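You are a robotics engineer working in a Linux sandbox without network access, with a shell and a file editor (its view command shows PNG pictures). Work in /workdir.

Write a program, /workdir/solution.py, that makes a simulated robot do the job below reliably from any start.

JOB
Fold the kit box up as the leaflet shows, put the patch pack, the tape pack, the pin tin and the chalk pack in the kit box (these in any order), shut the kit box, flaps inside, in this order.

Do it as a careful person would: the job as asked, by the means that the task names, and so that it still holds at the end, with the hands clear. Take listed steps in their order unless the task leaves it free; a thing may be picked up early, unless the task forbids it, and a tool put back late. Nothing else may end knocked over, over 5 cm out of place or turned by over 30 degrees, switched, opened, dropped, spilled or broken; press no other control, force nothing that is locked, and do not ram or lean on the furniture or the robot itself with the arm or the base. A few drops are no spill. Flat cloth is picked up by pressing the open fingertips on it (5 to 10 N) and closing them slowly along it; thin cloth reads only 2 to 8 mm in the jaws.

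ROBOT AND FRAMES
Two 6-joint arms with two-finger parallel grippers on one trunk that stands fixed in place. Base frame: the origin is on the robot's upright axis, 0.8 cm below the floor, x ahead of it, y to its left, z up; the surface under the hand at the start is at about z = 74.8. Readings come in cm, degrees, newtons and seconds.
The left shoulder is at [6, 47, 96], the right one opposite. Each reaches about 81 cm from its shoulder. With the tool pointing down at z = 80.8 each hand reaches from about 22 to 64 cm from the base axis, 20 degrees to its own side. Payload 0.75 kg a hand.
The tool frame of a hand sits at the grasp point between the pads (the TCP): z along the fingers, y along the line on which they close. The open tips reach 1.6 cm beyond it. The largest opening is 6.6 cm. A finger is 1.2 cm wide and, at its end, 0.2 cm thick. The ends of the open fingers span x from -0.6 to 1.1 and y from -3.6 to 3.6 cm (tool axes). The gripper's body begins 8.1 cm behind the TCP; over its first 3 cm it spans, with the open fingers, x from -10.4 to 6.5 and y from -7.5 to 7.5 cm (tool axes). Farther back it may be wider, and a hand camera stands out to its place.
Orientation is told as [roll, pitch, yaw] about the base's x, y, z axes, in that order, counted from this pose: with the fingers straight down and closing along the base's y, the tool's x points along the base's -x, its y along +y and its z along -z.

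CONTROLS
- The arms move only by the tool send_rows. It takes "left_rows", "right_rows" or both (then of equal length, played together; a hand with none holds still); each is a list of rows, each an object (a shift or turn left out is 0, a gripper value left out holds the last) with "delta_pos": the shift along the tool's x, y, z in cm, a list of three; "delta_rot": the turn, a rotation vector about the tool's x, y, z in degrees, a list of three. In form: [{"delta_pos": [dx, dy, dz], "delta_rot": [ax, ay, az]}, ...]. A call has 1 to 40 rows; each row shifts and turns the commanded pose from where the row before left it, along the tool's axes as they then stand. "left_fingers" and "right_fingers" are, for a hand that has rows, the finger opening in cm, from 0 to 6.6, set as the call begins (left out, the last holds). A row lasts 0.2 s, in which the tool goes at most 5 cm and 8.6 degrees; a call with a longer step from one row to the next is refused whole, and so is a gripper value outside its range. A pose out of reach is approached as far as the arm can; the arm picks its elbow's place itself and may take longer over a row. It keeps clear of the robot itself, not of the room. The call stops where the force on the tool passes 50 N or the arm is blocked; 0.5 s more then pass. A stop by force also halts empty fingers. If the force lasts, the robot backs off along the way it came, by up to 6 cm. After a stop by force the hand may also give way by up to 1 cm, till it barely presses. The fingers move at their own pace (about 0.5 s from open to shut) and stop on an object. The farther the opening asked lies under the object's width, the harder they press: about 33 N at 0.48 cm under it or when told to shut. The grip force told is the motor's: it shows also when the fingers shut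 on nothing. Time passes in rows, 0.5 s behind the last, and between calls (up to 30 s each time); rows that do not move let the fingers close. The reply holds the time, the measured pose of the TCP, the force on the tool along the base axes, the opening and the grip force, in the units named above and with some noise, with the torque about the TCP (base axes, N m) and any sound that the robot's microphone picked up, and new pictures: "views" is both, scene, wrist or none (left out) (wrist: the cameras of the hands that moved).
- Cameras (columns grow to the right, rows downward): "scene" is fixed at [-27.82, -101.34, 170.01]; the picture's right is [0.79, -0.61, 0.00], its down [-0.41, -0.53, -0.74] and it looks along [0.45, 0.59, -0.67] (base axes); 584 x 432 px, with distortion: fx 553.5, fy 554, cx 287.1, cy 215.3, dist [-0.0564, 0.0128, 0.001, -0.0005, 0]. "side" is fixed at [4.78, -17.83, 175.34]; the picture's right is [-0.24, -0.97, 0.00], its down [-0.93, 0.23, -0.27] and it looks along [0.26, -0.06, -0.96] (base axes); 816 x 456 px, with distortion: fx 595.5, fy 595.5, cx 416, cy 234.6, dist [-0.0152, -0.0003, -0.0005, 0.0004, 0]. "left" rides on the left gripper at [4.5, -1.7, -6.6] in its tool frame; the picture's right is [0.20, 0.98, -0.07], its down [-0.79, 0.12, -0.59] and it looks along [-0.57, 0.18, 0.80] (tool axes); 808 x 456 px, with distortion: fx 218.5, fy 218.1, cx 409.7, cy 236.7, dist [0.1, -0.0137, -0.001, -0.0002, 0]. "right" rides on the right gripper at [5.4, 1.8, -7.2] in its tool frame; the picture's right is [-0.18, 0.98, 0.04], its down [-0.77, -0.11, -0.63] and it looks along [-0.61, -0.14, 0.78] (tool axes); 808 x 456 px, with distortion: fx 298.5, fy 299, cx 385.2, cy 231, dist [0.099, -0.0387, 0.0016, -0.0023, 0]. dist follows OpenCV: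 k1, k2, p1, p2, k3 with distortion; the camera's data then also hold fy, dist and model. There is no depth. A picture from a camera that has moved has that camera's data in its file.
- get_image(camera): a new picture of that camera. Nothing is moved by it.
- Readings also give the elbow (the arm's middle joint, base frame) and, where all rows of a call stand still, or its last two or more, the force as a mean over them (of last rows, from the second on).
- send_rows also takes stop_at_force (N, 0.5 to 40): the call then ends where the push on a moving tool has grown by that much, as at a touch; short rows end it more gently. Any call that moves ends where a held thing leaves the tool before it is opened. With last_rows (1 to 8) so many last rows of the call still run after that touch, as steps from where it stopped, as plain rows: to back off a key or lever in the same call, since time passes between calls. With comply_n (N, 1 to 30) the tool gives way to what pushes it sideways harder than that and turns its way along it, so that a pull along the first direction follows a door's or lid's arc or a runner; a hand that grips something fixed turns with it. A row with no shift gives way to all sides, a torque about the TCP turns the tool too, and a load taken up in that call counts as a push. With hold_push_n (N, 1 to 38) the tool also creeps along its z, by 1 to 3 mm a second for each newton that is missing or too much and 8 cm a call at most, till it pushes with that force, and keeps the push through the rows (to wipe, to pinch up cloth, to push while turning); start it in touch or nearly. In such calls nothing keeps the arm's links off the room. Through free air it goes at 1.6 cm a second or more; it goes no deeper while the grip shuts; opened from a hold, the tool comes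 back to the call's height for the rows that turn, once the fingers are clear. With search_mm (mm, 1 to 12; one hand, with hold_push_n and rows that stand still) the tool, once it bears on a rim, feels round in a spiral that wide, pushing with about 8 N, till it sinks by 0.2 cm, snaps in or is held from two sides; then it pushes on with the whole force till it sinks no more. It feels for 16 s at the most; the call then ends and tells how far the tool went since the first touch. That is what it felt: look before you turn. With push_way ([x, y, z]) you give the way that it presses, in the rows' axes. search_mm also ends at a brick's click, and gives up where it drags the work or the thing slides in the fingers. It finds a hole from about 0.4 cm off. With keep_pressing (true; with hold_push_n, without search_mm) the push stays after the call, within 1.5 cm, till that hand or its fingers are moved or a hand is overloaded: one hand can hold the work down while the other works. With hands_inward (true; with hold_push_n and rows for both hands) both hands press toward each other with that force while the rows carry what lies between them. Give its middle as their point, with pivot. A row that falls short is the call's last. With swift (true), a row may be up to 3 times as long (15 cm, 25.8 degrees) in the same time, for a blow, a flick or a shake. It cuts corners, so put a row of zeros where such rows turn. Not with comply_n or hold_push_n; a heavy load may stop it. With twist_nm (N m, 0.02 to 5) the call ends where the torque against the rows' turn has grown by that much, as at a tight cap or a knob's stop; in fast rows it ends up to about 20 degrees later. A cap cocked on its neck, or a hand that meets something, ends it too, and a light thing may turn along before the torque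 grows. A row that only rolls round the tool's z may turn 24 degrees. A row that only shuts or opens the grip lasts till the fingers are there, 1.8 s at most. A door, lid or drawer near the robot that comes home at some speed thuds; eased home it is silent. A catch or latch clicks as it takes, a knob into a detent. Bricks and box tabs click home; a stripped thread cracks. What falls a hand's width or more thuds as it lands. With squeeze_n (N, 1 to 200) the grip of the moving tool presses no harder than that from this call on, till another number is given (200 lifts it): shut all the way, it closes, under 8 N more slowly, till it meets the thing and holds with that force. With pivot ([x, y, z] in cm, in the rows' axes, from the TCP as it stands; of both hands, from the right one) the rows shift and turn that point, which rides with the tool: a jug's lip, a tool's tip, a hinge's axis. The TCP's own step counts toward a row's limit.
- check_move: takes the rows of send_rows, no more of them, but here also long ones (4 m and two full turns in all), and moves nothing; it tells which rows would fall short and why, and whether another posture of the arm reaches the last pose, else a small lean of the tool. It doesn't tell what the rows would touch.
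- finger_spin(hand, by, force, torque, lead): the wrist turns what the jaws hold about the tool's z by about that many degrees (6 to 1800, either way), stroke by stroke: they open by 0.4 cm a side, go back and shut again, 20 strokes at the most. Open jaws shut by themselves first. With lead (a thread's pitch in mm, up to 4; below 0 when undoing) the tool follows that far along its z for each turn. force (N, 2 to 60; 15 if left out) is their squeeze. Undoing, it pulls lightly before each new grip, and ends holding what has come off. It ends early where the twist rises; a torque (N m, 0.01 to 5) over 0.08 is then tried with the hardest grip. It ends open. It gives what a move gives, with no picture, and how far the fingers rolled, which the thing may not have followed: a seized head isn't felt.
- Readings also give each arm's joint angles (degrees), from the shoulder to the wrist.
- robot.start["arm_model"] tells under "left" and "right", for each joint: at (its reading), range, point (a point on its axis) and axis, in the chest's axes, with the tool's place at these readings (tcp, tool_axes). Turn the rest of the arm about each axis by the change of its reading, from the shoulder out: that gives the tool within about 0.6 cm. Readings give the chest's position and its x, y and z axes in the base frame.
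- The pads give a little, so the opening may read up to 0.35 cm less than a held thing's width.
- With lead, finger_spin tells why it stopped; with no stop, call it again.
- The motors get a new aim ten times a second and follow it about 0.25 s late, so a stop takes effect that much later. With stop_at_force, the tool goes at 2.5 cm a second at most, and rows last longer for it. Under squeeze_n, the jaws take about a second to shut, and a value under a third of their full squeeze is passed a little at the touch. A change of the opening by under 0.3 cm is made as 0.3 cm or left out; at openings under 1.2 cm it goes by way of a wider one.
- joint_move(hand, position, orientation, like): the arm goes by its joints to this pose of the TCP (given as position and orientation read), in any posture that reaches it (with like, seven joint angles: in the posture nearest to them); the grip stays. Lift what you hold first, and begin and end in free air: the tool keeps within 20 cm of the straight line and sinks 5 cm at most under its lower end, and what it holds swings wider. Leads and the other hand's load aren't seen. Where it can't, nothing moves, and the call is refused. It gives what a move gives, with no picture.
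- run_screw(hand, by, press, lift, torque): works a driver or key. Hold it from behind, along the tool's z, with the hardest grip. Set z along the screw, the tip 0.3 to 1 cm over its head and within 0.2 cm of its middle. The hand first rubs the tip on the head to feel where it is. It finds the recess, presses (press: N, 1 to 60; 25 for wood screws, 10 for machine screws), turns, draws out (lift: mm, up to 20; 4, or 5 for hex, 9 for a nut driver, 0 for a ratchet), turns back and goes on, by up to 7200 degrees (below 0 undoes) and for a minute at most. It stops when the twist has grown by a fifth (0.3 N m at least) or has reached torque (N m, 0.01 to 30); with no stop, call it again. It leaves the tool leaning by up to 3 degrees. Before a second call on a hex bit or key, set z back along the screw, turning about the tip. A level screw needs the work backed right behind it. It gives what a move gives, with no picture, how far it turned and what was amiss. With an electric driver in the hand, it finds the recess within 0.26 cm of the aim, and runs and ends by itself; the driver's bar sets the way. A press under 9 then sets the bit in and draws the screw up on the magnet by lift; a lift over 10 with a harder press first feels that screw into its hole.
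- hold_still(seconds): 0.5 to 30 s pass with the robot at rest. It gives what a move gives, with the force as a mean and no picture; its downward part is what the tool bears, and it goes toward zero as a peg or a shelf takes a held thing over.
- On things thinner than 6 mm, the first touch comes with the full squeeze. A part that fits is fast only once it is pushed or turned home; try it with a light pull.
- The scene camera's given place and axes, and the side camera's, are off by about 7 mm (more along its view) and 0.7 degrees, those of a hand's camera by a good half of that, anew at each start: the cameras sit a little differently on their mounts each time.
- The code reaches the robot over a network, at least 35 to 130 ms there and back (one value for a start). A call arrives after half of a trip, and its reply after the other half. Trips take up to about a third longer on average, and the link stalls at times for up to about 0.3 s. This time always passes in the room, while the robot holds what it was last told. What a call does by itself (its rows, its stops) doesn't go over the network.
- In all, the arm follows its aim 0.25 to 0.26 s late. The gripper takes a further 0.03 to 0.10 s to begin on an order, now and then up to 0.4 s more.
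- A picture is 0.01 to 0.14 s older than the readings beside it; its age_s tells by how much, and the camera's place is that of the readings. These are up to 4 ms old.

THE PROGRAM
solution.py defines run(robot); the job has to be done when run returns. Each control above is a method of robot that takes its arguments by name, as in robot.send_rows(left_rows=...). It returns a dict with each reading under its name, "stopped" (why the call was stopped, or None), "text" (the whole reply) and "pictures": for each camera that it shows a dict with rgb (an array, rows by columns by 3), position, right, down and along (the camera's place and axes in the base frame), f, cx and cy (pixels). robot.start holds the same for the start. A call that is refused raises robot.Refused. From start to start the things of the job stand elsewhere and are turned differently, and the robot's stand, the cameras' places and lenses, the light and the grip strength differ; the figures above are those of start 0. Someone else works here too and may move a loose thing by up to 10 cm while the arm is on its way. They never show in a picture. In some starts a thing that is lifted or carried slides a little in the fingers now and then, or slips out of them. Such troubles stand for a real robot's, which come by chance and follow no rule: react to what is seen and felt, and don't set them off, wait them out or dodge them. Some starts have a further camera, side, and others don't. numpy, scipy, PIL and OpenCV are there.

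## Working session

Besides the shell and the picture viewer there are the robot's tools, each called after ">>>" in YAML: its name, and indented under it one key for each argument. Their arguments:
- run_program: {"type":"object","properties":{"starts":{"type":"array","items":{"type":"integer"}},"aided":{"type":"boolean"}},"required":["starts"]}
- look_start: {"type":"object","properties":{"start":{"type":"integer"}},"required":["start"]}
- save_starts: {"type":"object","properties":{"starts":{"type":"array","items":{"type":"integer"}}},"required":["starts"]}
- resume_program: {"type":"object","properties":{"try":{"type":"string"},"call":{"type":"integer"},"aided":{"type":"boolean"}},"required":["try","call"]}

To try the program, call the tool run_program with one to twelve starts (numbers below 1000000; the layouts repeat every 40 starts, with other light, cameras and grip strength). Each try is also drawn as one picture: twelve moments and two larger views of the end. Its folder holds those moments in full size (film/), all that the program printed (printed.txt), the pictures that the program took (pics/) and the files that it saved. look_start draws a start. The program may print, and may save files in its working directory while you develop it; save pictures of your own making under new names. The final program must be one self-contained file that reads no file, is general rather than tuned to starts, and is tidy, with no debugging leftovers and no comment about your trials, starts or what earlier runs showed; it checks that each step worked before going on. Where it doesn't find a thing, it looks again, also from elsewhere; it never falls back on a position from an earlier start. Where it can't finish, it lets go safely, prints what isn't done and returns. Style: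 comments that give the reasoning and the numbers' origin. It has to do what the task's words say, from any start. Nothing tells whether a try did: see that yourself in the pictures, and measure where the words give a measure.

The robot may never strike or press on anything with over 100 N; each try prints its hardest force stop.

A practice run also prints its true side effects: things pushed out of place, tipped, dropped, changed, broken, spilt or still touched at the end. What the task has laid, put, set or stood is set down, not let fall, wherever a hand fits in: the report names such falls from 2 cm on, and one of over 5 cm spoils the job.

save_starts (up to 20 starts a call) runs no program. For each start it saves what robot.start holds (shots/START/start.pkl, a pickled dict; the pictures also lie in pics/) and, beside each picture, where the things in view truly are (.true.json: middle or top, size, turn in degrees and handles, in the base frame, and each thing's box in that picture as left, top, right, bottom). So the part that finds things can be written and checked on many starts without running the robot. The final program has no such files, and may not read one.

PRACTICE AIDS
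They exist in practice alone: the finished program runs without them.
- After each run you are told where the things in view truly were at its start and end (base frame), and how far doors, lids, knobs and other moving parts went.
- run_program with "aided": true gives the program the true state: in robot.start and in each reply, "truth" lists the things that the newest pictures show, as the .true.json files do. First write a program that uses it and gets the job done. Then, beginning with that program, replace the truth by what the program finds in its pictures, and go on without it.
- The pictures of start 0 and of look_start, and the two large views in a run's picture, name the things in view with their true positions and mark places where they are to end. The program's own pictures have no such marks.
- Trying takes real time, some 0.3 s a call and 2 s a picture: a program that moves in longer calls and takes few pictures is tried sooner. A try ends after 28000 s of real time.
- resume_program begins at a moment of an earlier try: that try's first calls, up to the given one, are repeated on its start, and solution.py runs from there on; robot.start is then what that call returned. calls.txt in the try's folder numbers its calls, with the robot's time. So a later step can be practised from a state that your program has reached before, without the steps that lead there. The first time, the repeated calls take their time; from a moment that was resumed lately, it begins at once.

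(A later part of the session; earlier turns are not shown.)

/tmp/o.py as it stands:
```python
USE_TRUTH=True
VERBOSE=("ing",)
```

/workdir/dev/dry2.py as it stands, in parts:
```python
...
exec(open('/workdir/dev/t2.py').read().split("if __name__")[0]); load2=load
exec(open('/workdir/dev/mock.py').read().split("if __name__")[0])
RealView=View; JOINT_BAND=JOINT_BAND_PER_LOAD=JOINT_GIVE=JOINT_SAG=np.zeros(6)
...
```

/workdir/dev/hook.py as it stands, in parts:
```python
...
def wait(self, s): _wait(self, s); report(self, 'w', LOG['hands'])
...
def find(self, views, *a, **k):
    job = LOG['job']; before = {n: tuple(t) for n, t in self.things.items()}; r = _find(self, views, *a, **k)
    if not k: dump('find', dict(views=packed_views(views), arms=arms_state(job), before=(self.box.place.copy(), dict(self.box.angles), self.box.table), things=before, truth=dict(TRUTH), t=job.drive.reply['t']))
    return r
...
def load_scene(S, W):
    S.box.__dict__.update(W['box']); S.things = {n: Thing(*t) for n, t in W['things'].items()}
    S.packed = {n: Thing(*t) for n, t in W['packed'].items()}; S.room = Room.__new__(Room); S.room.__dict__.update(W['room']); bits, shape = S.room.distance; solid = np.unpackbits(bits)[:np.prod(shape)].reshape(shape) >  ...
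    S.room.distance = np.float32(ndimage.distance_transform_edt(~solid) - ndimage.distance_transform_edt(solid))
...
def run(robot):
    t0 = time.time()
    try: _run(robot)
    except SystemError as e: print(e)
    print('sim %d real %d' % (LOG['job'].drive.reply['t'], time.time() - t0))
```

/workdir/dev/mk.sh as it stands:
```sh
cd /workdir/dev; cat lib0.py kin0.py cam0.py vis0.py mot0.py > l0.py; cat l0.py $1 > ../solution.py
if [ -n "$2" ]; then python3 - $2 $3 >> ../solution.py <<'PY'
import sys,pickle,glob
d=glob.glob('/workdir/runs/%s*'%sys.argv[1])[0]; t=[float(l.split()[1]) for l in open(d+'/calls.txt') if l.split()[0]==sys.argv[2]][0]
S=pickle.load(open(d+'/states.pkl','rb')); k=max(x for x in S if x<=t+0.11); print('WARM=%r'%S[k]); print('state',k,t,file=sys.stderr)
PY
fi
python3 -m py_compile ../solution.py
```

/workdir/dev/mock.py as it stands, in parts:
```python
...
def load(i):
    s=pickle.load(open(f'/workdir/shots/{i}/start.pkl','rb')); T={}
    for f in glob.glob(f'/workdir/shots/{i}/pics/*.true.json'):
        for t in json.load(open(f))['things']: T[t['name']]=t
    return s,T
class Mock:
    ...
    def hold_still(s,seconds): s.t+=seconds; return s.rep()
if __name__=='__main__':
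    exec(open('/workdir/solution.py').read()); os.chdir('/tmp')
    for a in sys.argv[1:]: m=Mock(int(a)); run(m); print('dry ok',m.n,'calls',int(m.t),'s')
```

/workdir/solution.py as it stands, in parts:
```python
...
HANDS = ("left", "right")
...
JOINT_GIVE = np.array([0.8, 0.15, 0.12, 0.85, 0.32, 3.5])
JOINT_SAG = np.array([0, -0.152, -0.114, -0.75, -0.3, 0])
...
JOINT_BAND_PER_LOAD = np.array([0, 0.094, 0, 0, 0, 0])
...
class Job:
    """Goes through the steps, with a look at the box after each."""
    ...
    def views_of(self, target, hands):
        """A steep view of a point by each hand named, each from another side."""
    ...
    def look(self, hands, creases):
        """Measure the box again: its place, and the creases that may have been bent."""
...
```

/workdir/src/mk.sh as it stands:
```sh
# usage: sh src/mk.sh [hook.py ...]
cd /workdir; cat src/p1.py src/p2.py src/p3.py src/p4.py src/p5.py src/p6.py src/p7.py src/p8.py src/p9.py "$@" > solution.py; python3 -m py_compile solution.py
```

>>> run_program:
  starts: [40,44,66,51]
  aided: true

```text
start 40: the program crashed; ended at 198 s after 91 calls; force stops 0; side effects: none; picture: runs/045_start40/film.png
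truly, at the start (base frame, cm): kit box middle [36.8, -32.0, 74.9], turned 157.0 degrees; patch pack middle [53.9, -11.6, 75.8], turned 46.0 degrees; kit box inside top [36.7, -32.1, 75.1], turned 157.0 degrees; tape pack middle [49.6, -1.1, 75.7], turned 91.0 degrees; pin tin middle [35.9, 6.1, 75.8], turned -159.0 degrees; chalk pack middle [33.0, -5.8, 75.7], turned -147.0 degrees; leaflet middle [62.1, -38.5, 88.1], turned -100.0 degrees; kit box left side middle [47.2, -36.3, 74.9], turned to -0.0 degrees (shut 90.0, open 0.0); kit box left back ear middle [43.0, -46.2, 74.9], turned to 0.0 degrees (shut 90.0, open 0.0); kit box back wall middle [32.6, -41.9, 74.9], turned to -0.0 degrees (shut 90.0, open 0.0); kit box left front ear middle [51.3, -26.4, 74.9], turned to -0.0 degrees (shut 90.0, open 0.0); kit box front wall middle [41.0, -22.0, 74.9], turned to -0.0 degrees (shut 90.0, open 0.0); kit box right side middle [26.3, -27.6, 74.9], turned to -0.0 degrees (shut 90.0, open 0.0); kit box wall top middle [42.1, -19.2, 74.9], turned to -0.0 degrees (shut 90.0, open 0.0); kit box right back ear middle [22.2, -37.5, 74.9], turned to 0.0 degrees (shut 90.0, open 0.0); kit box lid middle [28.6, -51.4, 74.9], turned to 0.0 degrees (shut 90.0, open 0.0)
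truly, at the end (base frame, cm): kit box middle [36.8, -32.0, 74.9], turned 157.0 degrees; patch pack middle [53.9, -11.6, 75.8], turned 46.0 degrees; kit box inside top [36.7, -32.1, 75.1], turned 157.0 degrees; tape pack middle [49.6, -1.1, 75.7], turned 91.0 degrees; pin tin middle [35.9, 6.1, 75.8], turned -159.0 degrees; chalk pack middle [33.0, -5.8, 75.7], turned -147.0 degrees; kit box left side middle [47.2, -36.3, 74.9], turned to -0.0 degrees (shut 90.0, open 0.0); kit box left front ear middle [51.3, -26.4, 74.9], turned to -0.0 degrees (shut 90.0, open 0.0); kit box left back ear middle [43.0, -46.2, 74.9], turned to 0.0 degrees (shut 90.0, open 0.0); leaflet middle [62.1, -38.5, 88.1], turned -100.0 degrees; kit box front wall middle [41.0, -22.0, 74.9], turned to -0.0 degrees (shut 90.0, open 0.0); kit box back wall middle [32.6, -41.9, 74.9], turned to -0.0 degrees (shut 90.0, open 0.0); kit box wall top middle [42.1, -19.2, 74.9], turned to -0.0 degrees (shut 90.0, open 0.0); kit box inner wall middle [43.2, -16.5, 74.9], turned to -0.0 degrees (shut 90.0, open 0.0); kit box right front ear middle [30.5, -17.7, 74.9], turned to -0.0 degrees (shut 90.0, open 0.0); kit box left lid wing middle [37.9, -55.7, 74.9], turned to 0.0 degrees (shut 90.0, open 0.0)
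truly, parts that move: kit box left side turns from 90 (shut) to 0 (open) degrees: -0 at the start, -0 to -0 on the way, -0 at the end; kit box left back ear turns from 90 (shut) to 0 (open) degrees: 0 at the start, 0 to 0 on the way, 0 at the end; kit box back wall turns from 90 (shut) to 0 (open) degrees: -0 at the start, -0 to -0 on the way, -0 at the end; kit box left front ear turns from 90 (shut) to 0 (open) degrees: -0 at the start, -0 to -0 on the way, -0 at the end; kit box front wall turns from 90 (shut) to 0 (open) degrees: -0 at the start, -0 to -0 on the way, -0 at the end; kit box right side turns from 90 (shut) to 0 (open) degrees: -0 at the start, -0 to -0 on the way, -0 at the end; kit box wall top turns from 90 (shut) to 0 (open) degrees: -0 at the start, -0 to -0 on the way, -0 at the end; kit box right back ear turns from 90 (shut) to 0 (open) degrees: 0 at the start, 0 to 0 on the way, 0 at the end
folding up the far side
Traceback (most recent call last):
  File "solution.py", line 1937, in run
    try: _run(robot)
         ~~~~^^^^^^^
  File "solution.py", line 1839, in run
    job.run()
    ~~~~~~~^^
  File "solution.py", line 1832, in run
    self.carry_out(self.left_to_do[0])
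    ~~~~~~~~~~~~~~^^^^^^^^^^^^^^^^^^^^
  File "solution.py", line 1921, in carry_out
    save_state(self); _carry(self, step)
                      ~~~~~~^^^^^^^^^^^^
  File "solution.py", line 1816, in carry_out
    step.run(self, *parts)
    ~~~~~~~~^^^^^^^^^^^^^^
  File "solution.py", line 1066, in run
    self.lever(job, part.hand, part.choice)
    ~~~~~~~~~~^^^^^^^^^^^^^^^^^^^^^^^^^^^^^
  File "solution.py", line 1073, in lever
    job.press(hand, self.pose(flip, inset, -2.5, OPEN), OPEN, 25)
    ~~~~~~~~~^^^^^^^^^^^^^^^^^^^^^^^^^^^^^^^^^^^^^^^^^^^^^^^^^^^^
  File "solution.py", line 1694, in press
    self.drive.press(hand, self.box.to_world(pose), newtons)
    ~~~~~~~~~~~~~~~~^^^^^^^^^^^^^^^^^^^^^^^^^^^^^^^^^^^^^^^^
  File "solution.py", line 346, in press
    self.move(hand, shifted(pose, UP * 0.7))
    ~~~~~~~~~^^^^^^^^^^^^^^^^^^^^^^^^^^^^^^^
  File "solution.py", line 316, in move
    self.move_both({hand: list(poses) or [self.aim(hand)]}, **options)
    ~~~~~~~~~~~~~~^^^^^^^^^^^^^^^^^^^^^^^^^^^^^^^^^^^^^^^^^^^^^^^^^^^^
  File "solution.py", line 1890, in move_both
    def move_both(self, paths, *a, **k): _move(self, paths, *a, **k); LOG['hands'] = list(paths); report(self, 'm', paths)
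                                                                                                  ~~~~~~^^^^^^^^^^^^^^^^^^
  File "solution.py", line 1888, in report
    peek(job); B = job.box.pose()[1]
    ~~~~^^^^^
  File "solution.py", line 1880, in peek
    TRUTH.update({t['name']: dict(t, t=r['t']) for t in r.get('truth') or []})
                                       ~^^^^^
KeyError: 't'

start 44: the program crashed; ended at 216 s after 90 calls; force stops 0; side effects: none; picture: runs/045_start44/film.png
truly, at the start (base frame, cm): kit box middle [40.8, -18.9, 74.5], turned 170.0 degrees; patch pack middle [35.4, 16.0, 75.4], turned -98.0 degrees; kit box inside top [40.8, -19.1, 74.6], turned 170.0 degrees; tape pack middle [35.5, 5.6, 75.2], turned -8.0 degrees; pin tin middle [52.3, 8.3, 75.3], turned 110.0 degrees; chalk pack middle [54.8, 22.4, 75.3], turned -14.0 degrees; kit box right side middle [29.7, -16.9, 74.5], turned to -0.0 degrees (shut 90.0, open 0.0); yellow ribbon reel middle [35.8, 75.4, 75.4], turned 47.0 degrees; kit box right front ear middle [31.6, -6.3, 74.5], turned to -0.0 degrees (shut 90.0, open 0.0); kit box right back ear middle [27.8, -27.5, 74.5], turned to 0.0 degrees (shut 90.0, open 0.0); kit box front wall middle [42.7, -8.3, 74.5], turned to -0.0 degrees (shut 90.0, open 0.0); kit box back wall middle [38.9, -29.6, 74.5], turned to -0.0 degrees (shut 90.0, open 0.0); kit box wall top middle [43.3, -5.3, 74.5], turned to -0.0 degrees (shut 90.0, open 0.0); kit box inner wall middle [43.8, -2.4, 74.5], turned to -0.0 degrees (shut 90.0, open 0.0); purple ribbon reel middle [50.1, 78.0, 75.4], turned 99.0 degrees; kit box left side middle [52.0, -20.9, 74.5], turned to -0.0 degrees (shut 90.0, open 0.0)
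truly, at the end (base frame, cm): kit box middle [40.8, -18.9, 74.5], turned 170.0 degrees; patch pack middle [35.4, 16.0, 75.4], turned -98.0 degrees; kit box inside top [40.8, -19.1, 74.6], turned 170.0 degrees; tape pack middle [35.5, 5.6, 75.2], turned -8.0 degrees; pin tin middle [52.3, 8.3, 75.3], turned 110.0 degrees; chalk pack middle [54.8, 22.4, 75.3], turned -14.0 degrees; kit box inner wall middle [43.8, -2.4, 74.5], turned to -0.0 degrees (shut 90.0, open 0.0); kit box right front ear middle [31.6, -6.3, 74.5], turned to -0.0 degrees (shut 90.0, open 0.0); kit box wall top middle [43.3, -5.3, 74.5], turned to -0.0 degrees (shut 90.0, open 0.0); kit box front wall middle [42.7, -8.3, 74.5], turned to -0.0 degrees (shut 90.0, open 0.0); kit box right side middle [29.7, -16.9, 74.5], turned to -0.0 degrees (shut 90.0, open 0.0); kit box left front ear middle [53.8, -10.3, 74.5], turned to -0.0 degrees (shut 90.0, open 0.0); kit box left side middle [52.0, -20.9, 74.5], turned to -0.0 degrees (shut 90.0, open 0.0); kit box back wall middle [38.9, -29.6, 74.5], turned to -0.0 degrees (shut 90.0, open 0.0); side wall middle [49.5, 32.2, 80.1], turned -58.0 degrees; kit box left back ear middle [50.0, -31.5, 74.5], turned to 0.0 degrees (shut 90.0, open 0.0)
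truly, parts that move: kit box right side turns from 90 (shut) to 0 (open) degrees: -0 at the start, -0 to -0 on the way, -0 at the end; kit box right front ear turns from 90 (shut) to 0 (open) degrees: -0 at the start, -0 to -0 on the way, -0 at the end; kit box right back ear turns from 90 (shut) to 0 (open) degrees: 0 at the start, 0 to 0 on the way, 0 at the end; kit box front wall turns from 90 (shut) to 0 (open) degrees: -0 at the start, -0 to -0 on the way, -0 at the end; kit box back wall turns from 90 (shut) to 0 (open) degrees: -0 at the start, -0 to -0 on the way, -0 at the end; kit box wall top turns from 90 (shut) to 0 (open) degrees: -0 at the start, -0 to -0 on the way, -0 at the end; kit box inner wall turns from 90 (shut) to 0 (open) degrees: -0 at the start, -0 to -0 on the way, -0 at the end; kit box left side turns from 90 (shut) to 0 (open) degrees: -0 at the start, -0 to -0 on the way, -0 at the end
folding up the far side
  setting the tape pack aside
Traceback (most recent call last):
  File "solution.py", line 1937, in run
    try: _run(robot)
         ~~~~^^^^^^^
  File "solution.py", line 1839, in run
    job.run()
    ~~~~~~~^^
  File "solution.py", line 1832, in run
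    self.carry_out(self.left_to_do[0])
    ~~~~~~~~~~~~~~^^^^^^^^^^^^^^^^^^^^
  File "solution.py", line 1921, in carry_out
    save_state(self); _carry(self, step)
                      ~~~~~~^^^^^^^^^^^^
  File "solution.py", line 1813, in carry_out
    self.make_ready(step)
    ~~~~~~~~~~~~~~~^^^^^^
  File "solution.py", line 1781, in make_ready
    set_aside(self, name, self.planner.needed_ground(self.left_to_do, places))
    ~~~~~~~~~^^^^^^^^^^^^^^^^^^^^^^^^^^^^^^^^^^^^^^^^^^^^^^^^^^^^^^^^^^^^^^^^^
  File "solution.py", line 1607, in set_aside
    Carrier(job, name, targets, scene.box.table, np.repeat(dislike[best], 12)).run()
    ~~~~~~~~~~~~~~~~~~~~~~~~~~~~~~~~~~~~~~~~~~~~~~~~~~~~~~~~~~~~~~~~~~~~~~~~~~~~~~^^
  File "solution.py", line 1580, in run
    drive.move(hand, shifted(pick, UP * 2.6))
    ~~~~~~~~~~^^^^^^^^^^^^^^^^^^^^^^^^^^^^^^^
  File "solution.py", line 316, in move
    self.move_both({hand: list(poses) or [self.aim(hand)]}, **options)
    ~~~~~~~~~~~~~~^^^^^^^^^^^^^^^^^^^^^^^^^^^^^^^^^^^^^^^^^^^^^^^^^^^^
  File "solution.py", line 1890, in move_both
    def move_both(self, paths, *a, **k): _move(self, paths, *a, **k); LOG['hands'] = list(paths); report(self, 'm', paths)
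                                                                                                  ~~~~~~^^^^^^^^^^^^^^^^^^
  File "solution.py", line 1888, in report
    peek(job); B = job.box.pose()[1]
    ~~~~^^^^^
  File "solution.py", line 1880, in peek
    TRUTH.update({t['name']: dict(t, t=r['t']) for t in r.get('truth') or []})
                                       ~^^^^^
KeyError: 't'

start 66: the program crashed; ended at 209 s after 89 calls; force stops 0; side effects: none; picture: runs/045_start66/film.png
truly, at the start (base frame, cm): kit box middle [33.9, -17.6, 73.6], turned 172.0 degrees; patch pack middle [40.0, 12.6, 74.5], turned 152.0 degrees; kit box inside top [33.9, -17.8, 73.8], turned 172.0 degrees; tape pack middle [51.7, 8.0, 74.3], turned -179.0 degrees; pin tin middle [49.6, 22.1, 74.5], turned 49.0 degrees; chalk pack middle [40.2, 23.6, 74.4], turned -37.0 degrees; kit box front wall middle [35.5, -6.9, 73.6], turned to -0.0 degrees (shut 90.0, open 0.0); kit box wall top middle [35.9, -3.9, 73.6], turned to -0.0 degrees (shut 90.0, open 0.0); kit box right side middle [22.7, -16.0, 73.6], turned to -0.0 degrees (shut 90.0, open 0.0); kit box right front ear middle [24.3, -5.3, 73.6], turned to -0.0 degrees (shut 90.0, open 0.0); kit box inner wall middle [36.3, -1.0, 73.6], turned to -0.0 degrees (shut 90.0, open 0.0); kit box left side middle [45.1, -19.2, 73.6], turned to -0.0 degrees (shut 90.0, open 0.0); kit box left front ear middle [46.7, -8.6, 73.6], turned to -0.0 degrees (shut 90.0, open 0.0); kit box back wall middle [32.4, -28.3, 73.6], turned to -0.0 degrees (shut 90.0, open 0.0); kit box right back ear middle [21.2, -26.6, 73.6], turned to 0.0 degrees (shut 90.0, open 0.0); kit box left back ear middle [43.6, -29.9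, 73.6], turned to 0.0 degrees (shut 90.0, open 0.0)
truly, at the end (base frame, cm): kit box middle [33.9, -17.6, 73.6], turned 172.0 degrees; patch pack middle [40.0, 12.6, 74.5], turned 152.0 degrees; kit box inside top [33.9, -17.8, 73.8], turned 172.0 degrees; tape pack middle [51.7, 8.0, 74.3], turned -179.0 degrees; pin tin middle [49.6, 22.1, 74.5], turned 49.0 degrees; chalk pack middle [40.2, 23.6, 74.4], turned -37.0 degrees; kit box left side middle [45.1, -19.2, 73.6], turned to -0.0 degrees (shut 90.0, open 0.0); kit box left front ear middle [46.7, -8.6, 73.6], turned to -0.0 degrees (shut 90.0, open 0.0); kit box left back ear middle [43.6, -29.9, 73.6], turned to 0.0 degrees (shut 90.0, open 0.0); kit box front wall middle [35.5, -6.9, 73.6], turned to -0.0 degrees (shut 90.0, open 0.0); kit box back wall middle [32.4, -28.3, 73.6], turned to -0.0 degrees (shut 90.0, open 0.0); kit box right front ear middle [24.3, -5.3, 73.6], turned to -0.0 degrees (shut 90.0, open 0.0); kit box wall top middle [35.9, -3.9, 73.6], turned to -0.0 degrees (shut 90.0, open 0.0); kit box inner wall middle [36.3, -1.0, 73.6], turned to -0.0 degrees (shut 90.0, open 0.0); kit box right side middle [22.7, -16.0, 73.6], turned to -0.0 degrees (shut 90.0, open 0.0); kit box left lid wing middle [41.0, -40.3, 73.6], turned to 0.0 degrees (shut 90.0, open 0.0)
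truly, parts that move: kit box front wall turns from 90 (shut) to 0 (open) degrees: -0 at the start, -0 to -0 on the way, -0 at the end; kit box wall top turns from 90 (shut) to 0 (open) degrees: -0 at the start, -0 to -0 on the way, -0 at the end; kit box right side turns from 90 (shut) to 0 (open) degrees: -0 at the start, -0 to -0 on the way, -0 at the end; kit box right front ear turns from 90 (shut) to 0 (open) degrees: -0 at the start, -0 to -0 on the way, -0 at the end; kit box inner wall turns from 90 (shut) to 0 (open) degrees: -0 at the start, -0 to -0 on the way, -0 at the end; kit box left side turns from 90 (shut) to 0 (open) degrees: -0 at the start, -0 to -0 on the way, -0 at the end; kit box left front ear turns from 90 (shut) to 0 (open) degrees: -0 at the start, -0 to -0 on the way, -0 at the end; kit box back wall turns from 90 (shut) to 0 (open) degrees: -0 at the start, -0 to -0 on the way, -0 at the end
folding up the far side
Traceback (most recent call last):
  File "solution.py", line 1937, in run
    try: _run(robot)
         ~~~~^^^^^^^
  File "solution.py", line 1839, in run
    job.run()
    ~~~~~~~^^
  File "solution.py", line 1832, in run
    self.carry_out(self.left_to_do[0])
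    ~~~~~~~~~~~~~~^^^^^^^^^^^^^^^^^^^^
  File "solution.py", line 1921, in carry_out
    save_state(self); _carry(self, step)
                      ~~~~~~^^^^^^^^^^^^
  File "solution.py", line 1816, in carry_out
    step.run(self, *parts)
    ~~~~~~~~^^^^^^^^^^^^^^
  File "solution.py", line 1066, in run
    self.lever(job, part.hand, part.choice)
    ~~~~~~~~~~^^^^^^^^^^^^^^^^^^^^^^^^^^^^^
  File "solution.py", line 1073, in lever
    job.press(hand, self.pose(flip, inset, -2.5, OPEN), OPEN, 25)
    ~~~~~~~~~^^^^^^^^^^^^^^^^^^^^^^^^^^^^^^^^^^^^^^^^^^^^^^^^^^^^
  File "solution.py", line 1694, in press
    self.drive.press(hand, self.box.to_world(pose), newtons)
    ~~~~~~~~~~~~~~~~^^^^^^^^^^^^^^^^^^^^^^^^^^^^^^^^^^^^^^^^
  File "solution.py", line 346, in press
    self.move(hand, shifted(pose, UP * 0.7))
    ~~~~~~~~~^^^^^^^^^^^^^^^^^^^^^^^^^^^^^^^
  File "solution.py", line 316, in move
    self.move_both({hand: list(poses) or [self.aim(hand)]}, **options)
    ~~~~~~~~~~~~~~^^^^^^^^^^^^^^^^^^^^^^^^^^^^^^^^^^^^^^^^^^^^^^^^^^^^
  File "solution.py", line 1890, in move_both
    def move_both(self, paths, *a, **k): _move(self, paths, *a, **k); LOG['hands'] = list(paths); report(self, 'm', paths)
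                                                                                                  ~~~~~~^^^^^^^^^^^^^^^^^^
  File "solution.py", line 1888, in report
    peek(job); B = job.box.pose()[1]
    ~~~~^^^^^
  File "solution.py", line 1880, in peek
    TRUTH.update({t['name']: dict(t, t=r['t']) for t in r.get('truth') or []})
                                       ~^^^^^
KeyError: 't'

start 51: the program crashed; ended at 196 s after 89 calls; force stops 0; side effects: none; picture: runs/045_start51/film.png
truly, at the start (base frame, cm): kit box middle [38.6, -27.0, 73.2], turned -171.0 degrees; patch pack middle [41.4, 3.2, 74.0], turned 110.0 degrees; kit box inside top [38.6, -27.2, 73.3], turned -171.0 degrees; tape pack middle [56.9, 1.1, 73.9], turned -42.0 degrees; pin tin middle [33.9, 17.5, 74.0], turned -14.0 degrees; chalk pack middle [31.4, -0.7, 74.0], turned -146.0 degrees; kit box left side middle [49.8, -25.3, 73.2], turned to -0.0 degrees (shut 90.0, open 0.0); kit box back wall middle [40.2, -37.7, 73.2], turned to -0.0 degrees (shut 90.0, open 0.0); kit box left back ear middle [51.3, -35.9, 73.2], turned to 0.0 degrees (shut 90.0, open 0.0); leaflet middle [67.7, -29.5, 86.3], turned -98.0 degrees; kit box front wall middle [37.0, -16.3, 73.2], turned to -0.0 degrees (shut 90.0, open 0.0); kit box left front ear middle [48.1, -14.7, 73.2], turned to -0.0 degrees (shut 90.0, open 0.0); kit box inner wall middle [36.1, -10.4, 73.2], turned to -0.0 degrees (shut 90.0, open 0.0); side wall middle [50.4, 21.7, 79.1], turned -123.0 degrees; kit box right side middle [27.4, -28.7, 73.2], turned to -0.0 degrees (shut 90.0, open 0.0); kit box wall top middle [36.5, -13.3, 73.2], turned to -0.0 degrees (shut 90.0, open 0.0)
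truly, at the end (base frame, cm): kit box middle [38.6, -27.0, 73.2], turned -171.0 degrees; patch pack middle [41.4, 3.2, 74.0], turned 110.0 degrees; kit box inside top [38.6, -27.2, 73.3], turned -171.0 degrees; tape pack middle [56.9, 1.1, 73.9], turned -42.0 degrees; pin tin middle [33.9, 17.5, 74.0], turned -14.0 degrees; chalk pack middle [31.4, -0.7, 74.0], turned -146.0 degrees; kit box inner wall middle [36.1, -10.4, 73.2], turned to -0.0 degrees (shut 90.0, open 0.0); kit box wall top middle [36.5, -13.3, 73.2], turned to -0.0 degrees (shut 90.0, open 0.0); kit box lid middle [41.7, -47.9, 73.2], turned to 0.0 degrees (shut 90.0, open 0.0); kit box right lid wing middle [31.6, -49.7, 73.2], turned to 0.0 degrees (shut 90.0, open 0.0); kit box back wall middle [40.2, -37.7, 73.2], turned to -0.0 degrees (shut 90.0, open 0.0); kit box right back ear middle [29.0, -39.3, 73.2], turned to 0.0 degrees (shut 90.0, open 0.0); kit box left front ear middle [48.1, -14.7, 73.2], turned to -0.0 degrees (shut 90.0, open 0.0); kit box front wall middle [37.0, -16.3, 73.2], turned to -0.0 degrees (shut 90.0, open 0.0); side wall middle [50.4, 21.7, 79.1], turned -123.0 degrees; kit box lid flap middle [43.2, -57.6, 73.2], turned to 0.0 degrees (shut 90.0, open 0.0)
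truly, parts that move: kit box left side turns from 90 (shut) to 0 (open) degrees: -0 at the start, -0 to -0 on the way, -0 at the end; kit box back wall turns from 90 (shut) to 0 (open) degrees: -0 at the start, -0 to -0 on the way, -0 at the end; kit box left back ear turns from 90 (shut) to 0 (open) degrees: 0 at the start, 0 to 0 on the way, 0 at the end; kit box front wall turns from 90 (shut) to 0 (open) degrees: -0 at the start, -0 to -0 on the way, -0 at the end; kit box left front ear turns from 90 (shut) to 0 (open) degrees: -0 at the start, -0 to -0 on the way, -0 at the end; kit box inner wall turns from 90 (shut) to 0 (open) degrees: -0 at the start, -0 to -0 on the way, -0 at the end; kit box right side turns from 90 (shut) to 0 (open) degrees: -0 at the start, -0 to -0 on the way, -0 at the end; kit box wall top turns from 90 (shut) to 0 (open) degrees: -0 at the start, -0 to -0 on the way, -0 at the end
folding up the far side
  setting the patch pack aside
Traceback (most recent call last):
  File "solution.py", line 1937, in run
    try: _run(robot)
         ~~~~^^^^^^^
  File "solution.py", line 1839, in run
    job.run()
    ~~~~~~~^^
  File "solution.py", line 1832, in run
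    self.carry_out(self.left_to_do[0])
    ~~~~~~~~~~~~~~^^^^^^^^^^^^^^^^^^^^
  File "solution.py", line 1921, in carry_out
    save_state(self); _carry(self, step)
                      ~~~~~~^^^^^^^^^^^^
  File "solution.py", line 1813, in carry_out
    self.make_ready(step)
    ~~~~~~~~~~~~~~~^^^^^^
  File "solution.py", line 1781, in make_ready
    set_aside(self, name, self.planner.needed_ground(self.left_to_do, places))
    ~~~~~~~~~^^^^^^^^^^^^^^^^^^^^^^^^^^^^^^^^^^^^^^^^^^^^^^^^^^^^^^^^^^^^^^^^^
  File "solution.py", line 1607, in set_aside
    Carrier(job, name, targets, scene.box.table, np.repeat(dislike[best], 12)).run()
    ~~~~~~~~~~~~~~~~~~~~~~~~~~~~~~~~~~~~~~~~~~~~~~~~~~~~~~~~~~~~~~~~~~~~~~~~~~~~~~^^
  File "solution.py", line 1580, in run
    drive.move(hand, shifted(pick, UP * 2.6))
    ~~~~~~~~~~^^^^^^^^^^^^^^^^^^^^^^^^^^^^^^^
  File "solution.py", line 316, in move
    self.move_both({hand: list(poses) or [self.aim(hand)]}, **options)
    ~~~~~~~~~~~~~~^^^^^^^^^^^^^^^^^^^^^^^^^^^^^^^^^^^^^^^^^^^^^^^^^^^^
  File "solution.py", line 1890, in move_both
    def move_both(self, paths, *a, **k): _move(self, paths, *a, **k); LOG['hands'] = list(paths); report(self, 'm', paths)
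                                                                                                  ~~~~~~^^^^^^^^^^^^^^^^^^
  File "solution.py", line 1888, in report
    peek(job); B = job.box.pose()[1]
    ~~~~^^^^^
  File "solution.py", line 1880, in peek
    TRUTH.update({t['name']: dict(t, t=r['t']) for t in r.get('truth') or []})
                                       ~^^^^^
KeyError: 't'
```

```bash
cd /workdir && python3 - <<'EOF'
p='/workdir/dev/hook.py'; s=open(p).read()
s=s.replace("dict(t, t=r['t']) for t in r.get","dict(t, t=job.drive.reply['t']) for t in r.get")
s=s.replace("TN = {","""_print = print
def print(*a):
    with open('log.txt', 'a') as f: _print(*a, file=f)
    if str(a[0]).startswith(('Stopped', 'The ', 'sim ', 'Crash')): _print(*[str(x)[:420 if str(a[0]) == 'Crash' else 130] for x in a])
TN = {""",1)
s=s.replace("    except SystemError as e: print(e)\n","    except SystemError as e: print(e)\n    except Exception: print(traceback.format_exc()); print('Crash', traceback.format_exc()[-400:])\n")
open(p,'w').write(s)
EOF
sh src/mk.sh /tmp/o.py dev/hook.py; cd /tmp && rm -f log.txt log.pkl && python3 - <<'EOF'
# exercise the hook's look/track paths once on the mock
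exec(open('/workdir/solution.py').read()); exec(open('/workdir/dev/mock.py').read().split("if __name__")[0])
JOINT_BAND=JOINT_BAND_PER_LOAD=JOINT_GIVE=JOINT_SAG=np.zeros(6)
f=open('/workdir/runs/045_start40/log.pkl','rb')
while True:
    k,W=pickle.load(f)
    if k=='state': break
j=Job(Mock(0)); load_scene(j.scene,W); j.look(['right'],['far side']); j.scene.find(j.views_of(np.array([40,0,75.]),HANDS)); j.pilot.at_work.add('right'); j.drive.wait(1)
EOF
cat /tmp/log.txt | cut -c1-200
```

```text
   [13] look 0.14 [ 35.4 -33.8 -19.9] d[-0.9 -1.6  3.2] fs=0 | 
   [21] look 0.08 [ 26.2 -29.9 -29.4] d[-0.   0.7 -9.8] fs=0 | 
      w r [ 5.1 27.8 19. ] e[0. 0. 0.] F[0 0 0] w6.60/0 
```

>>> run_program:
  starts: [40,44,66,51]
  aided: true

```text
start 40: the program ran to its end; ended at 1145 s after 926 calls; force stops 0; side effects: none; picture: runs/046_start40/film.png
truly, at the start (base frame, cm): kit box middle [36.8, -32.0, 74.9], turned 157.0 degrees; patch pack middle [53.9, -11.6, 75.8], turned 46.0 degrees; kit box inside top [36.7, -32.1, 75.1], turned 157.0 degrees; tape pack middle [49.6, -1.1, 75.7], turned 91.0 degrees; pin tin middle [35.9, 6.1, 75.8], turned -159.0 degrees; chalk pack middle [33.0, -5.8, 75.7], turned -147.0 degrees; leaflet middle [62.1, -38.5, 88.1], turned -100.0 degrees; kit box left side middle [47.2, -36.3, 74.9], turned to -0.0 degrees (shut 90.0, open 0.0); kit box left back ear middle [43.0, -46.2, 74.9], turned to 0.0 degrees (shut 90.0, open 0.0); kit box back wall middle [32.6, -41.9, 74.9], turned to -0.0 degrees (shut 90.0, open 0.0); kit box left front ear middle [51.3, -26.4, 74.9], turned to -0.0 degrees (shut 90.0, open 0.0); kit box front wall middle [41.0, -22.0, 74.9], turned to -0.0 degrees (shut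 90.0, open 0.0); kit box right side middle [26.3, -27.6, 74.9], turned to -0.0 degrees (shut 90.0, open 0.0); kit box wall top middle [42.1, -19.2, 74.9], turned to -0.0 degrees (shut 90.0, open 0.0); kit box right back ear middle [22.2, -37.5, 74.9], turned to 0.0 degrees (shut 90.0, open 0.0); kit box lid middle [28.6, -51.4, 74.9], turned to 0.0 degrees (shut 90.0, open 0.0)
truly, at the end (base frame, cm): kit box middle [36.0, -7.8, 74.9], turned -174.0 degrees; patch pack middle [58.4, -6.4, 75.8], turned 31.0 degrees; kit box inside top [36.0, -8.0, 75.1], turned -174.0 degrees; tape pack middle [54.1, 3.3, 75.7], turned 61.0 degrees; pin tin middle [41.9, 51.1, 75.8], turned -129.0 degrees; chalk pack middle [36.0, 33.3, 75.7], turned -179.0 degrees; kit box right lid wing middle [28.1, -30.3, 74.9], turned to 0.1 degrees (shut 90.0, open 0.0); kit box lid flap middle [39.3, -38.6, 74.9], turned to 0.2 degrees (shut 90.0, open 0.0); rod collar middle [40.2, 41.7, 75.3], turned 114.0 degrees; kit box lid middle [38.2, -28.8, 74.9], turned to 0.0 degrees (shut 90.0, open 0.0); reel rod middle [50.4, 30.8, 81.7], turned 99.0 degrees; rod collar middle [40.8, 26.0, 75.3], turned 130.0 degrees; kit box right back ear middle [28.1, -19.5, 77.6], turned to -0.0 degrees (shut 90.0, open 0.0); kit box left lid wing middle [48.4, -28.1, 74.9], turned to 0.1 degrees (shut 90.0, open 0.0); kit box back wall middle [37.1, -18.6, 74.9], turned to -0.0 degrees (shut 90.0, open 0.0); leaflet middle [62.1, -38.5, 88.1], turned -100.0 degrees
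truly, parts that move: kit box left side turns from 90 (shut) to 0 (open) degrees: -0 at the start, -0 to 139.3 on the way, 82.3 at the end; kit box left back ear turns from 90 (shut) to 0 (open) degrees: 0 at the start, -9.6 to 3 on the way, 1.5 at the end; kit box back wall turns from 90 (shut) to 0 (open) degrees: -0 at the start, -0.2 to 0.2 on the way, -0 at the end; kit box left front ear turns from 90 (shut) to 0 (open) degrees: -0 at the start, -9.6 to 0.2 on the way, -1.3 at the end; kit box front wall turns from 90 (shut) to 0 (open) degrees: -0 at the start, -0.1 to 1 on the way, 0.9 at the end; kit box right side turns from 90 (shut) to 0 (open) degrees: -0 at the start, -0 to 138.7 on the way, 81.5 at the end; kit box wall top turns from 90 (shut) to 0 (open) degrees: -0 at the start, -0 to 14.9 on the way, 1.2 at the end; kit box right back ear turns from 90 (shut) to 0 (open) degrees: 0 at the start, -8.4 to 0 on the way, -0 at the end
Stopped: turning in the far back ear did not succeed. Not done: turning in the far back ear; turning in the near back ear; turning
sim 1145 real 1180

start 44: the program ran to its end; ended at 1071 s after 769 calls; force stops 1, the hardest at 58 N; side effects: none; picture: runs/046_start44/film.png
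truly, at the start (base frame, cm): kit box middle [40.8, -18.9, 74.5], turned 170.0 degrees; patch pack middle [35.4, 16.0, 75.4], turned -98.0 degrees; kit box inside top [40.8, -19.1, 74.6], turned 170.0 degrees; tape pack middle [35.5, 5.6, 75.2], turned -8.0 degrees; pin tin middle [52.3, 8.3, 75.3], turned 110.0 degrees; chalk pack middle [54.8, 22.4, 75.3], turned -14.0 degrees; kit box right side middle [29.7, -16.9, 74.5], turned to -0.0 degrees (shut 90.0, open 0.0); yellow ribbon reel middle [35.8, 75.4, 75.4], turned 47.0 degrees; kit box right front ear middle [31.6, -6.3, 74.5], turned to -0.0 degrees (shut 90.0, open 0.0); kit box right back ear middle [27.8, -27.5, 74.5], turned to 0.0 degrees (shut 90.0, open 0.0); kit box front wall middle [42.7, -8.3, 74.5], turned to -0.0 degrees (shut 90.0, open 0.0); kit box back wall middle [38.9, -29.6, 74.5], turned to -0.0 degrees (shut 90.0, open 0.0); kit box wall top middle [43.3, -5.3, 74.5], turned to -0.0 degrees (shut 90.0, open 0.0); kit box inner wall middle [43.8, -2.4, 74.5], turned to -0.0 degrees (shut 90.0, open 0.0); purple ribbon reel middle [50.1, 78.0, 75.4], turned 99.0 degrees; kit box left side middle [52.0, -20.9, 74.5], turned to -0.0 degrees (shut 90.0, open 0.0)
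truly, at the end (base frame, cm): kit box middle [38.1, -5.7, 74.5], turned -174.0 degrees; patch pack middle [42.1, 19.5, 75.4], turned -150.0 degrees; kit box inside top [38.1, -5.9, 74.7], turned -174.0 degrees; tape pack middle [34.2, 27.7, 75.2], turned 1.0 degrees; pin tin middle [52.3, 8.3, 75.3], turned 110.0 degrees; chalk pack middle [54.8, 22.4, 75.3], turned -14.0 degrees; rod collar middle [37.4, 40.6, 74.8], turned 117.0 degrees; side wall middle [46.6, 37.0, 80.1], turned -58.0 degrees; kit box right lid wing middle [30.0, -28.1, 74.5], turned to 0.0 degrees (shut 90.0, open 0.0); rod collar middle [34.4, 51.6, 74.8], turned 140.0 degrees; kit box lid flap middle [41.1, -36.5, 74.5], turned to 0.1 degrees (shut 90.0, open 0.0); reel rod middle [49.1, 47.8, 81.1], turned 91.0 degrees; side wall middle [49.5, 32.2, 80.1], turned -58.0 degrees; kit box lid middle [40.2, -26.7, 74.5], turned to 0.0 degrees (shut 90.0, open 0.0); slotted block middle [48.1, 34.6, 75.5], turned -58.0 degrees; kit box right back ear middle [30.3, -17.3, 77.1], turned to 0.5 degrees (shut 90.0, open 0.0)
truly, parts that move: kit box right side turns from 90 (shut) to 0 (open) degrees: -0 at the start, -0 to 140.3 on the way, 82.8 at the end; kit box right front ear turns from 90 (shut) to 0 (open) degrees: -0 at the start, -11.8 to 0.6 on the way, 0.6 at the end; kit box right back ear turns from 90 (shut) to 0 (open) degrees: 0 at the start, -11.7 to 0.6 on the way, 0.5 at the end; kit box front wall turns from 90 (shut) to 0 (open) degrees: -0 at the start, -0.5 to 1.2 on the way, 0.9 at the end; kit box back wall turns from 90 (shut) to 0 (open) degrees: -0 at the start, -4.5 to 0.1 on the way, -0 at the end; kit box wall top turns from 90 (shut) to 0 (open) degrees: -0 at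 the start, -0 to 14.8 on the way, 0.4 at the end; kit box inner wall turns from 90 (shut) to 0 (open) degrees: -0 at the start, -0 to 125 on the way, 73.2 at the end; kit box left side turns from 90 (shut) to 0 (open) degrees: -0 at the start, -0 to 140.6 on the way, 83 at the end
Stopped: turning in the far back ear did not succeed. Not done: turning in the far back ear; turning in the near back ear; turning
sim 1070 real 1049

start 66: the program ran to its end; ended at 981 s after 736 calls; force stops 0; side effects: none; picture: runs/046_start66/film.png
truly, at the start (base frame, cm): kit box middle [33.9, -17.6, 73.6], turned 172.0 degrees; patch pack middle [40.0, 12.6, 74.5], turned 152.0 degrees; kit box inside top [33.9, -17.8, 73.8], turned 172.0 degrees; tape pack middle [51.7, 8.0, 74.3], turned -179.0 degrees; pin tin middle [49.6, 22.1, 74.5], turned 49.0 degrees; chalk pack middle [40.2, 23.6, 74.4], turned -37.0 degrees; kit box front wall middle [35.5, -6.9, 73.6], turned to -0.0 degrees (shut 90.0, open 0.0); kit box wall top middle [35.9, -3.9, 73.6], turned to -0.0 degrees (shut 90.0, open 0.0); kit box right side middle [22.7, -16.0, 73.6], turned to -0.0 degrees (shut 90.0, open 0.0); kit box right front ear middle [24.3, -5.3, 73.6], turned to -0.0 degrees (shut 90.0, open 0.0); kit box inner wall middle [36.3, -1.0, 73.6], turned to -0.0 degrees (shut 90.0, open 0.0); kit box left side middle [45.1, -19.2, 73.6], turned to -0.0 degrees (shut 90.0, open 0.0); kit box left front ear middle [46.7, -8.6, 73.6], turned to -0.0 degrees (shut 90.0, open 0.0); kit box back wall middle [32.4, -28.3, 73.6], turned to -0.0 degrees (shut 90.0, open 0.0); kit box right back ear middle [21.2, -26.6, 73.6], turned to 0.0 degrees (shut 90.0, open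 0.0); kit box left back ear middle [43.6, -29.9, 73.6], turned to 0.0 degrees (shut 90.0, open 0.0)
truly, at the end (base frame, cm): kit box middle [32.6, -6.0, 73.6], turned 159.0 degrees; patch pack middle [33.2, 31.1, 74.5], turned -179.0 degrees; kit box inside top [32.5, -6.1, 73.8], turned 159.0 degrees; tape pack middle [51.7, 8.0, 74.3], turned -179.0 degrees; pin tin middle [49.6, 22.1, 74.5], turned 49.0 degrees; chalk pack middle [40.2, 23.6, 74.4], turned -37.0 degrees; kit box lid flap middle [21.7, -35.0, 73.6], turned to 0.1 degrees (shut 90.0, open 0.0); kit box left lid wing middle [34.6, -29.7, 73.6], turned to 0.0 degrees (shut 90.0, open 0.0); rod collar middle [38.8, 46.0, 74.0], turned 62.0 degrees; reel rod middle [47.3, 49.0, 80.4], turned 81.0 degrees; kit box lid middle [25.2, -25.8, 73.6], turned to 0.0 degrees (shut 90.0, open 0.0); rod collar middle [32.7, 56.1, 74.0], turned 43.0 degrees; side wall middle [50.6, 36.4, 79.1], turned -99.0 degrees; side wall middle [49.7, 30.9, 79.1], turned -99.0 degrees; kit box left back ear middle [37.1, -19.1, 76.3], turned to 2.5 degrees (shut 90.0, open 0.0); kit box right lid wing middle [15.5, -22.5, 73.6], turned to 0.0 degrees (shut 90.0, open 0.0)
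truly, parts that move: kit box front wall turns from 90 (shut) to 0 (open) degrees: -0 at the start, -0.1 to 1 on the way, 0.8 at the end; kit box wall top turns from 90 (shut) to 0 (open) degrees: -0 at the start, -0 to 15.4 on the way, 1.8 at the end; kit box right side turns from 90 (shut) to 0 (open) degrees: -0 at the start, -0 to 141.3 on the way, 83.2 at the end; kit box right front ear turns from 90 (shut) to 0 (open) degrees: -0 at the start, -13.9 to 1 on the way, 0.9 at the end; kit box inner wall turns from 90 (shut) to 0 (open) degrees: -0 at the start, -0 to 127.8 on the way, 74.8 at the end; kit box left side turns from 90 (shut) to 0 (open) degrees: -0 at the start, -0 to 140.7 on the way, 83.1 at the end; kit box left front ear turns from 90 (shut) to 0 (open) degrees: -0 at the start, -12.6 to 0.7 on the way, -1.3 at the end; kit box back wall turns from 90 (shut) to 0 (open) degrees: -0 at the start, -0.3 to -0 on the way, -0 at the end
Stopped: turning in the far back ear did not succeed. Not done: turning in the far back ear; turning in the near back ear; turning
sim 981 real 998

start 51: the program ran to its end; ended at 1041 s after 842 calls; force stops 0; side effects: none; picture: runs/046_start51/film.png
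truly, at the start (base frame, cm): kit box middle [38.6, -27.0, 73.2], turned -171.0 degrees; patch pack middle [41.4, 3.2, 74.0], turned 110.0 degrees; kit box inside top [38.6, -27.2, 73.3], turned -171.0 degrees; tape pack middle [56.9, 1.1, 73.9], turned -42.0 degrees; pin tin middle [33.9, 17.5, 74.1], turned -14.0 degrees; chalk pack middle [31.4, -0.7, 73.9], turned -146.0 degrees; kit box left side middle [49.8, -25.3, 73.2], turned to -0.0 degrees (shut 90.0, open 0.0); kit box back wall middle [40.2, -37.7, 73.2], turned to -0.0 degrees (shut 90.0, open 0.0); kit box left back ear middle [51.3, -35.9, 73.2], turned to 0.0 degrees (shut 90.0, open 0.0); leaflet middle [67.7, -29.5, 86.3], turned -98.0 degrees; kit box front wall middle [37.0, -16.3, 73.2], turned to -0.0 degrees (shut 90.0, open 0.0); kit box left front ear middle [48.1, -14.7, 73.2], turned to -0.0 degrees (shut 90.0, open 0.0); kit box inner wall middle [36.1, -10.4, 73.2], turned to -0.0 degrees (shut 90.0, open 0.0); kit box right side middle [27.4, -28.7, 73.2], turned to -0.0 degrees (shut 90.0, open 0.0); kit box wall top middle [36.5, -13.3, 73.2], turned to -0.0 degrees (shut 90.0, open 0.0); side wall middle [50.5, 21.9, 78.7], turned -123.0 degrees
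truly, at the end (base frame, cm): kit box middle [36.4, -6.6, 73.2], turned 178.0 degrees; patch pack middle [36.1, 28.7, 74.0], turned 120.0 degrees; kit box inside top [36.4, -6.8, 73.3], turned 178.0 degrees; tape pack middle [56.9, 1.1, 73.9], turned -42.0 degrees; pin tin middle [33.9, 17.5, 74.1], turned -14.0 degrees; chalk pack middle [41.8, 34.9, 73.9], turned 30.0 degrees; rod collar middle [35.6, 39.5, 73.5], turned 122.0 degrees; kit box lid flap middle [35.2, -37.5, 73.2], turned to 0.0 degrees (shut 90.0, open 0.0); reel rod middle [50.3, 41.4, 80.3], turned 102.0 degrees; kit box right lid wing middle [25.3, -27.6, 73.2], turned to 0.1 degrees (shut 90.0, open 0.0); rod collar middle [37.4, 51.5, 73.5], turned 127.0 degrees; kit box lid middle [35.6, -27.7, 73.2], turned to 0.0 degrees (shut 90.0, open 0.0); kit box right back ear middle [27.0, -17.0, 75.8], turned to 0.5 degrees (shut 90.0, open 0.0); kit box left lid wing middle [45.8, -28.4, 73.2], turned to 0.2 degrees (shut 90.0, open 0.0); side wall middle [50.5, 21.9, 78.7], turned -123.0 degrees; side wall middle [53.5, 26.6, 78.7], turned -123.0 degrees
truly, parts that move: kit box left side turns from 90 (shut) to 0 (open) degrees: -0 at the start, -0 to 139.7 on the way, 82.6 at the end; kit box back wall turns from 90 (shut) to 0 (open) degrees: -0 at the start, -0.2 to 0.1 on the way, -0 at the end; kit box left back ear turns from 90 (shut) to 0 (open) degrees: 0 at the start, -10.5 to 1.5 on the way, 1.4 at the end; kit box front wall turns from 90 (shut) to 0 (open) degrees: -0 at the start, -0.1 to 1 on the way, 0.9 at the end; kit box left front ear turns from 90 (shut) to 0 (open) degrees: -0 at the start, -10.5 to 0.4 on the way, -1.3 at the end; kit box inner wall turns from 90 (shut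) to 0 (open) degrees: -0 at the start, -0 to 129.2 on the way, 75.9 at the end; kit box right side turns from 90 (shut) to 0 (open) degrees: -0 at the start, -0 to 140 on the way, 82.4 at the end; kit box wall top turns from 90 (shut) to 0 (open) degrees: -0 at the start, -0 to 15.5 on the way, 1.7 at the end
Stopped: turning in the far back ear did not succeed. Not done: turning in the far back ear; turning in the near back ear; turning
sim 1041 real 1073
```

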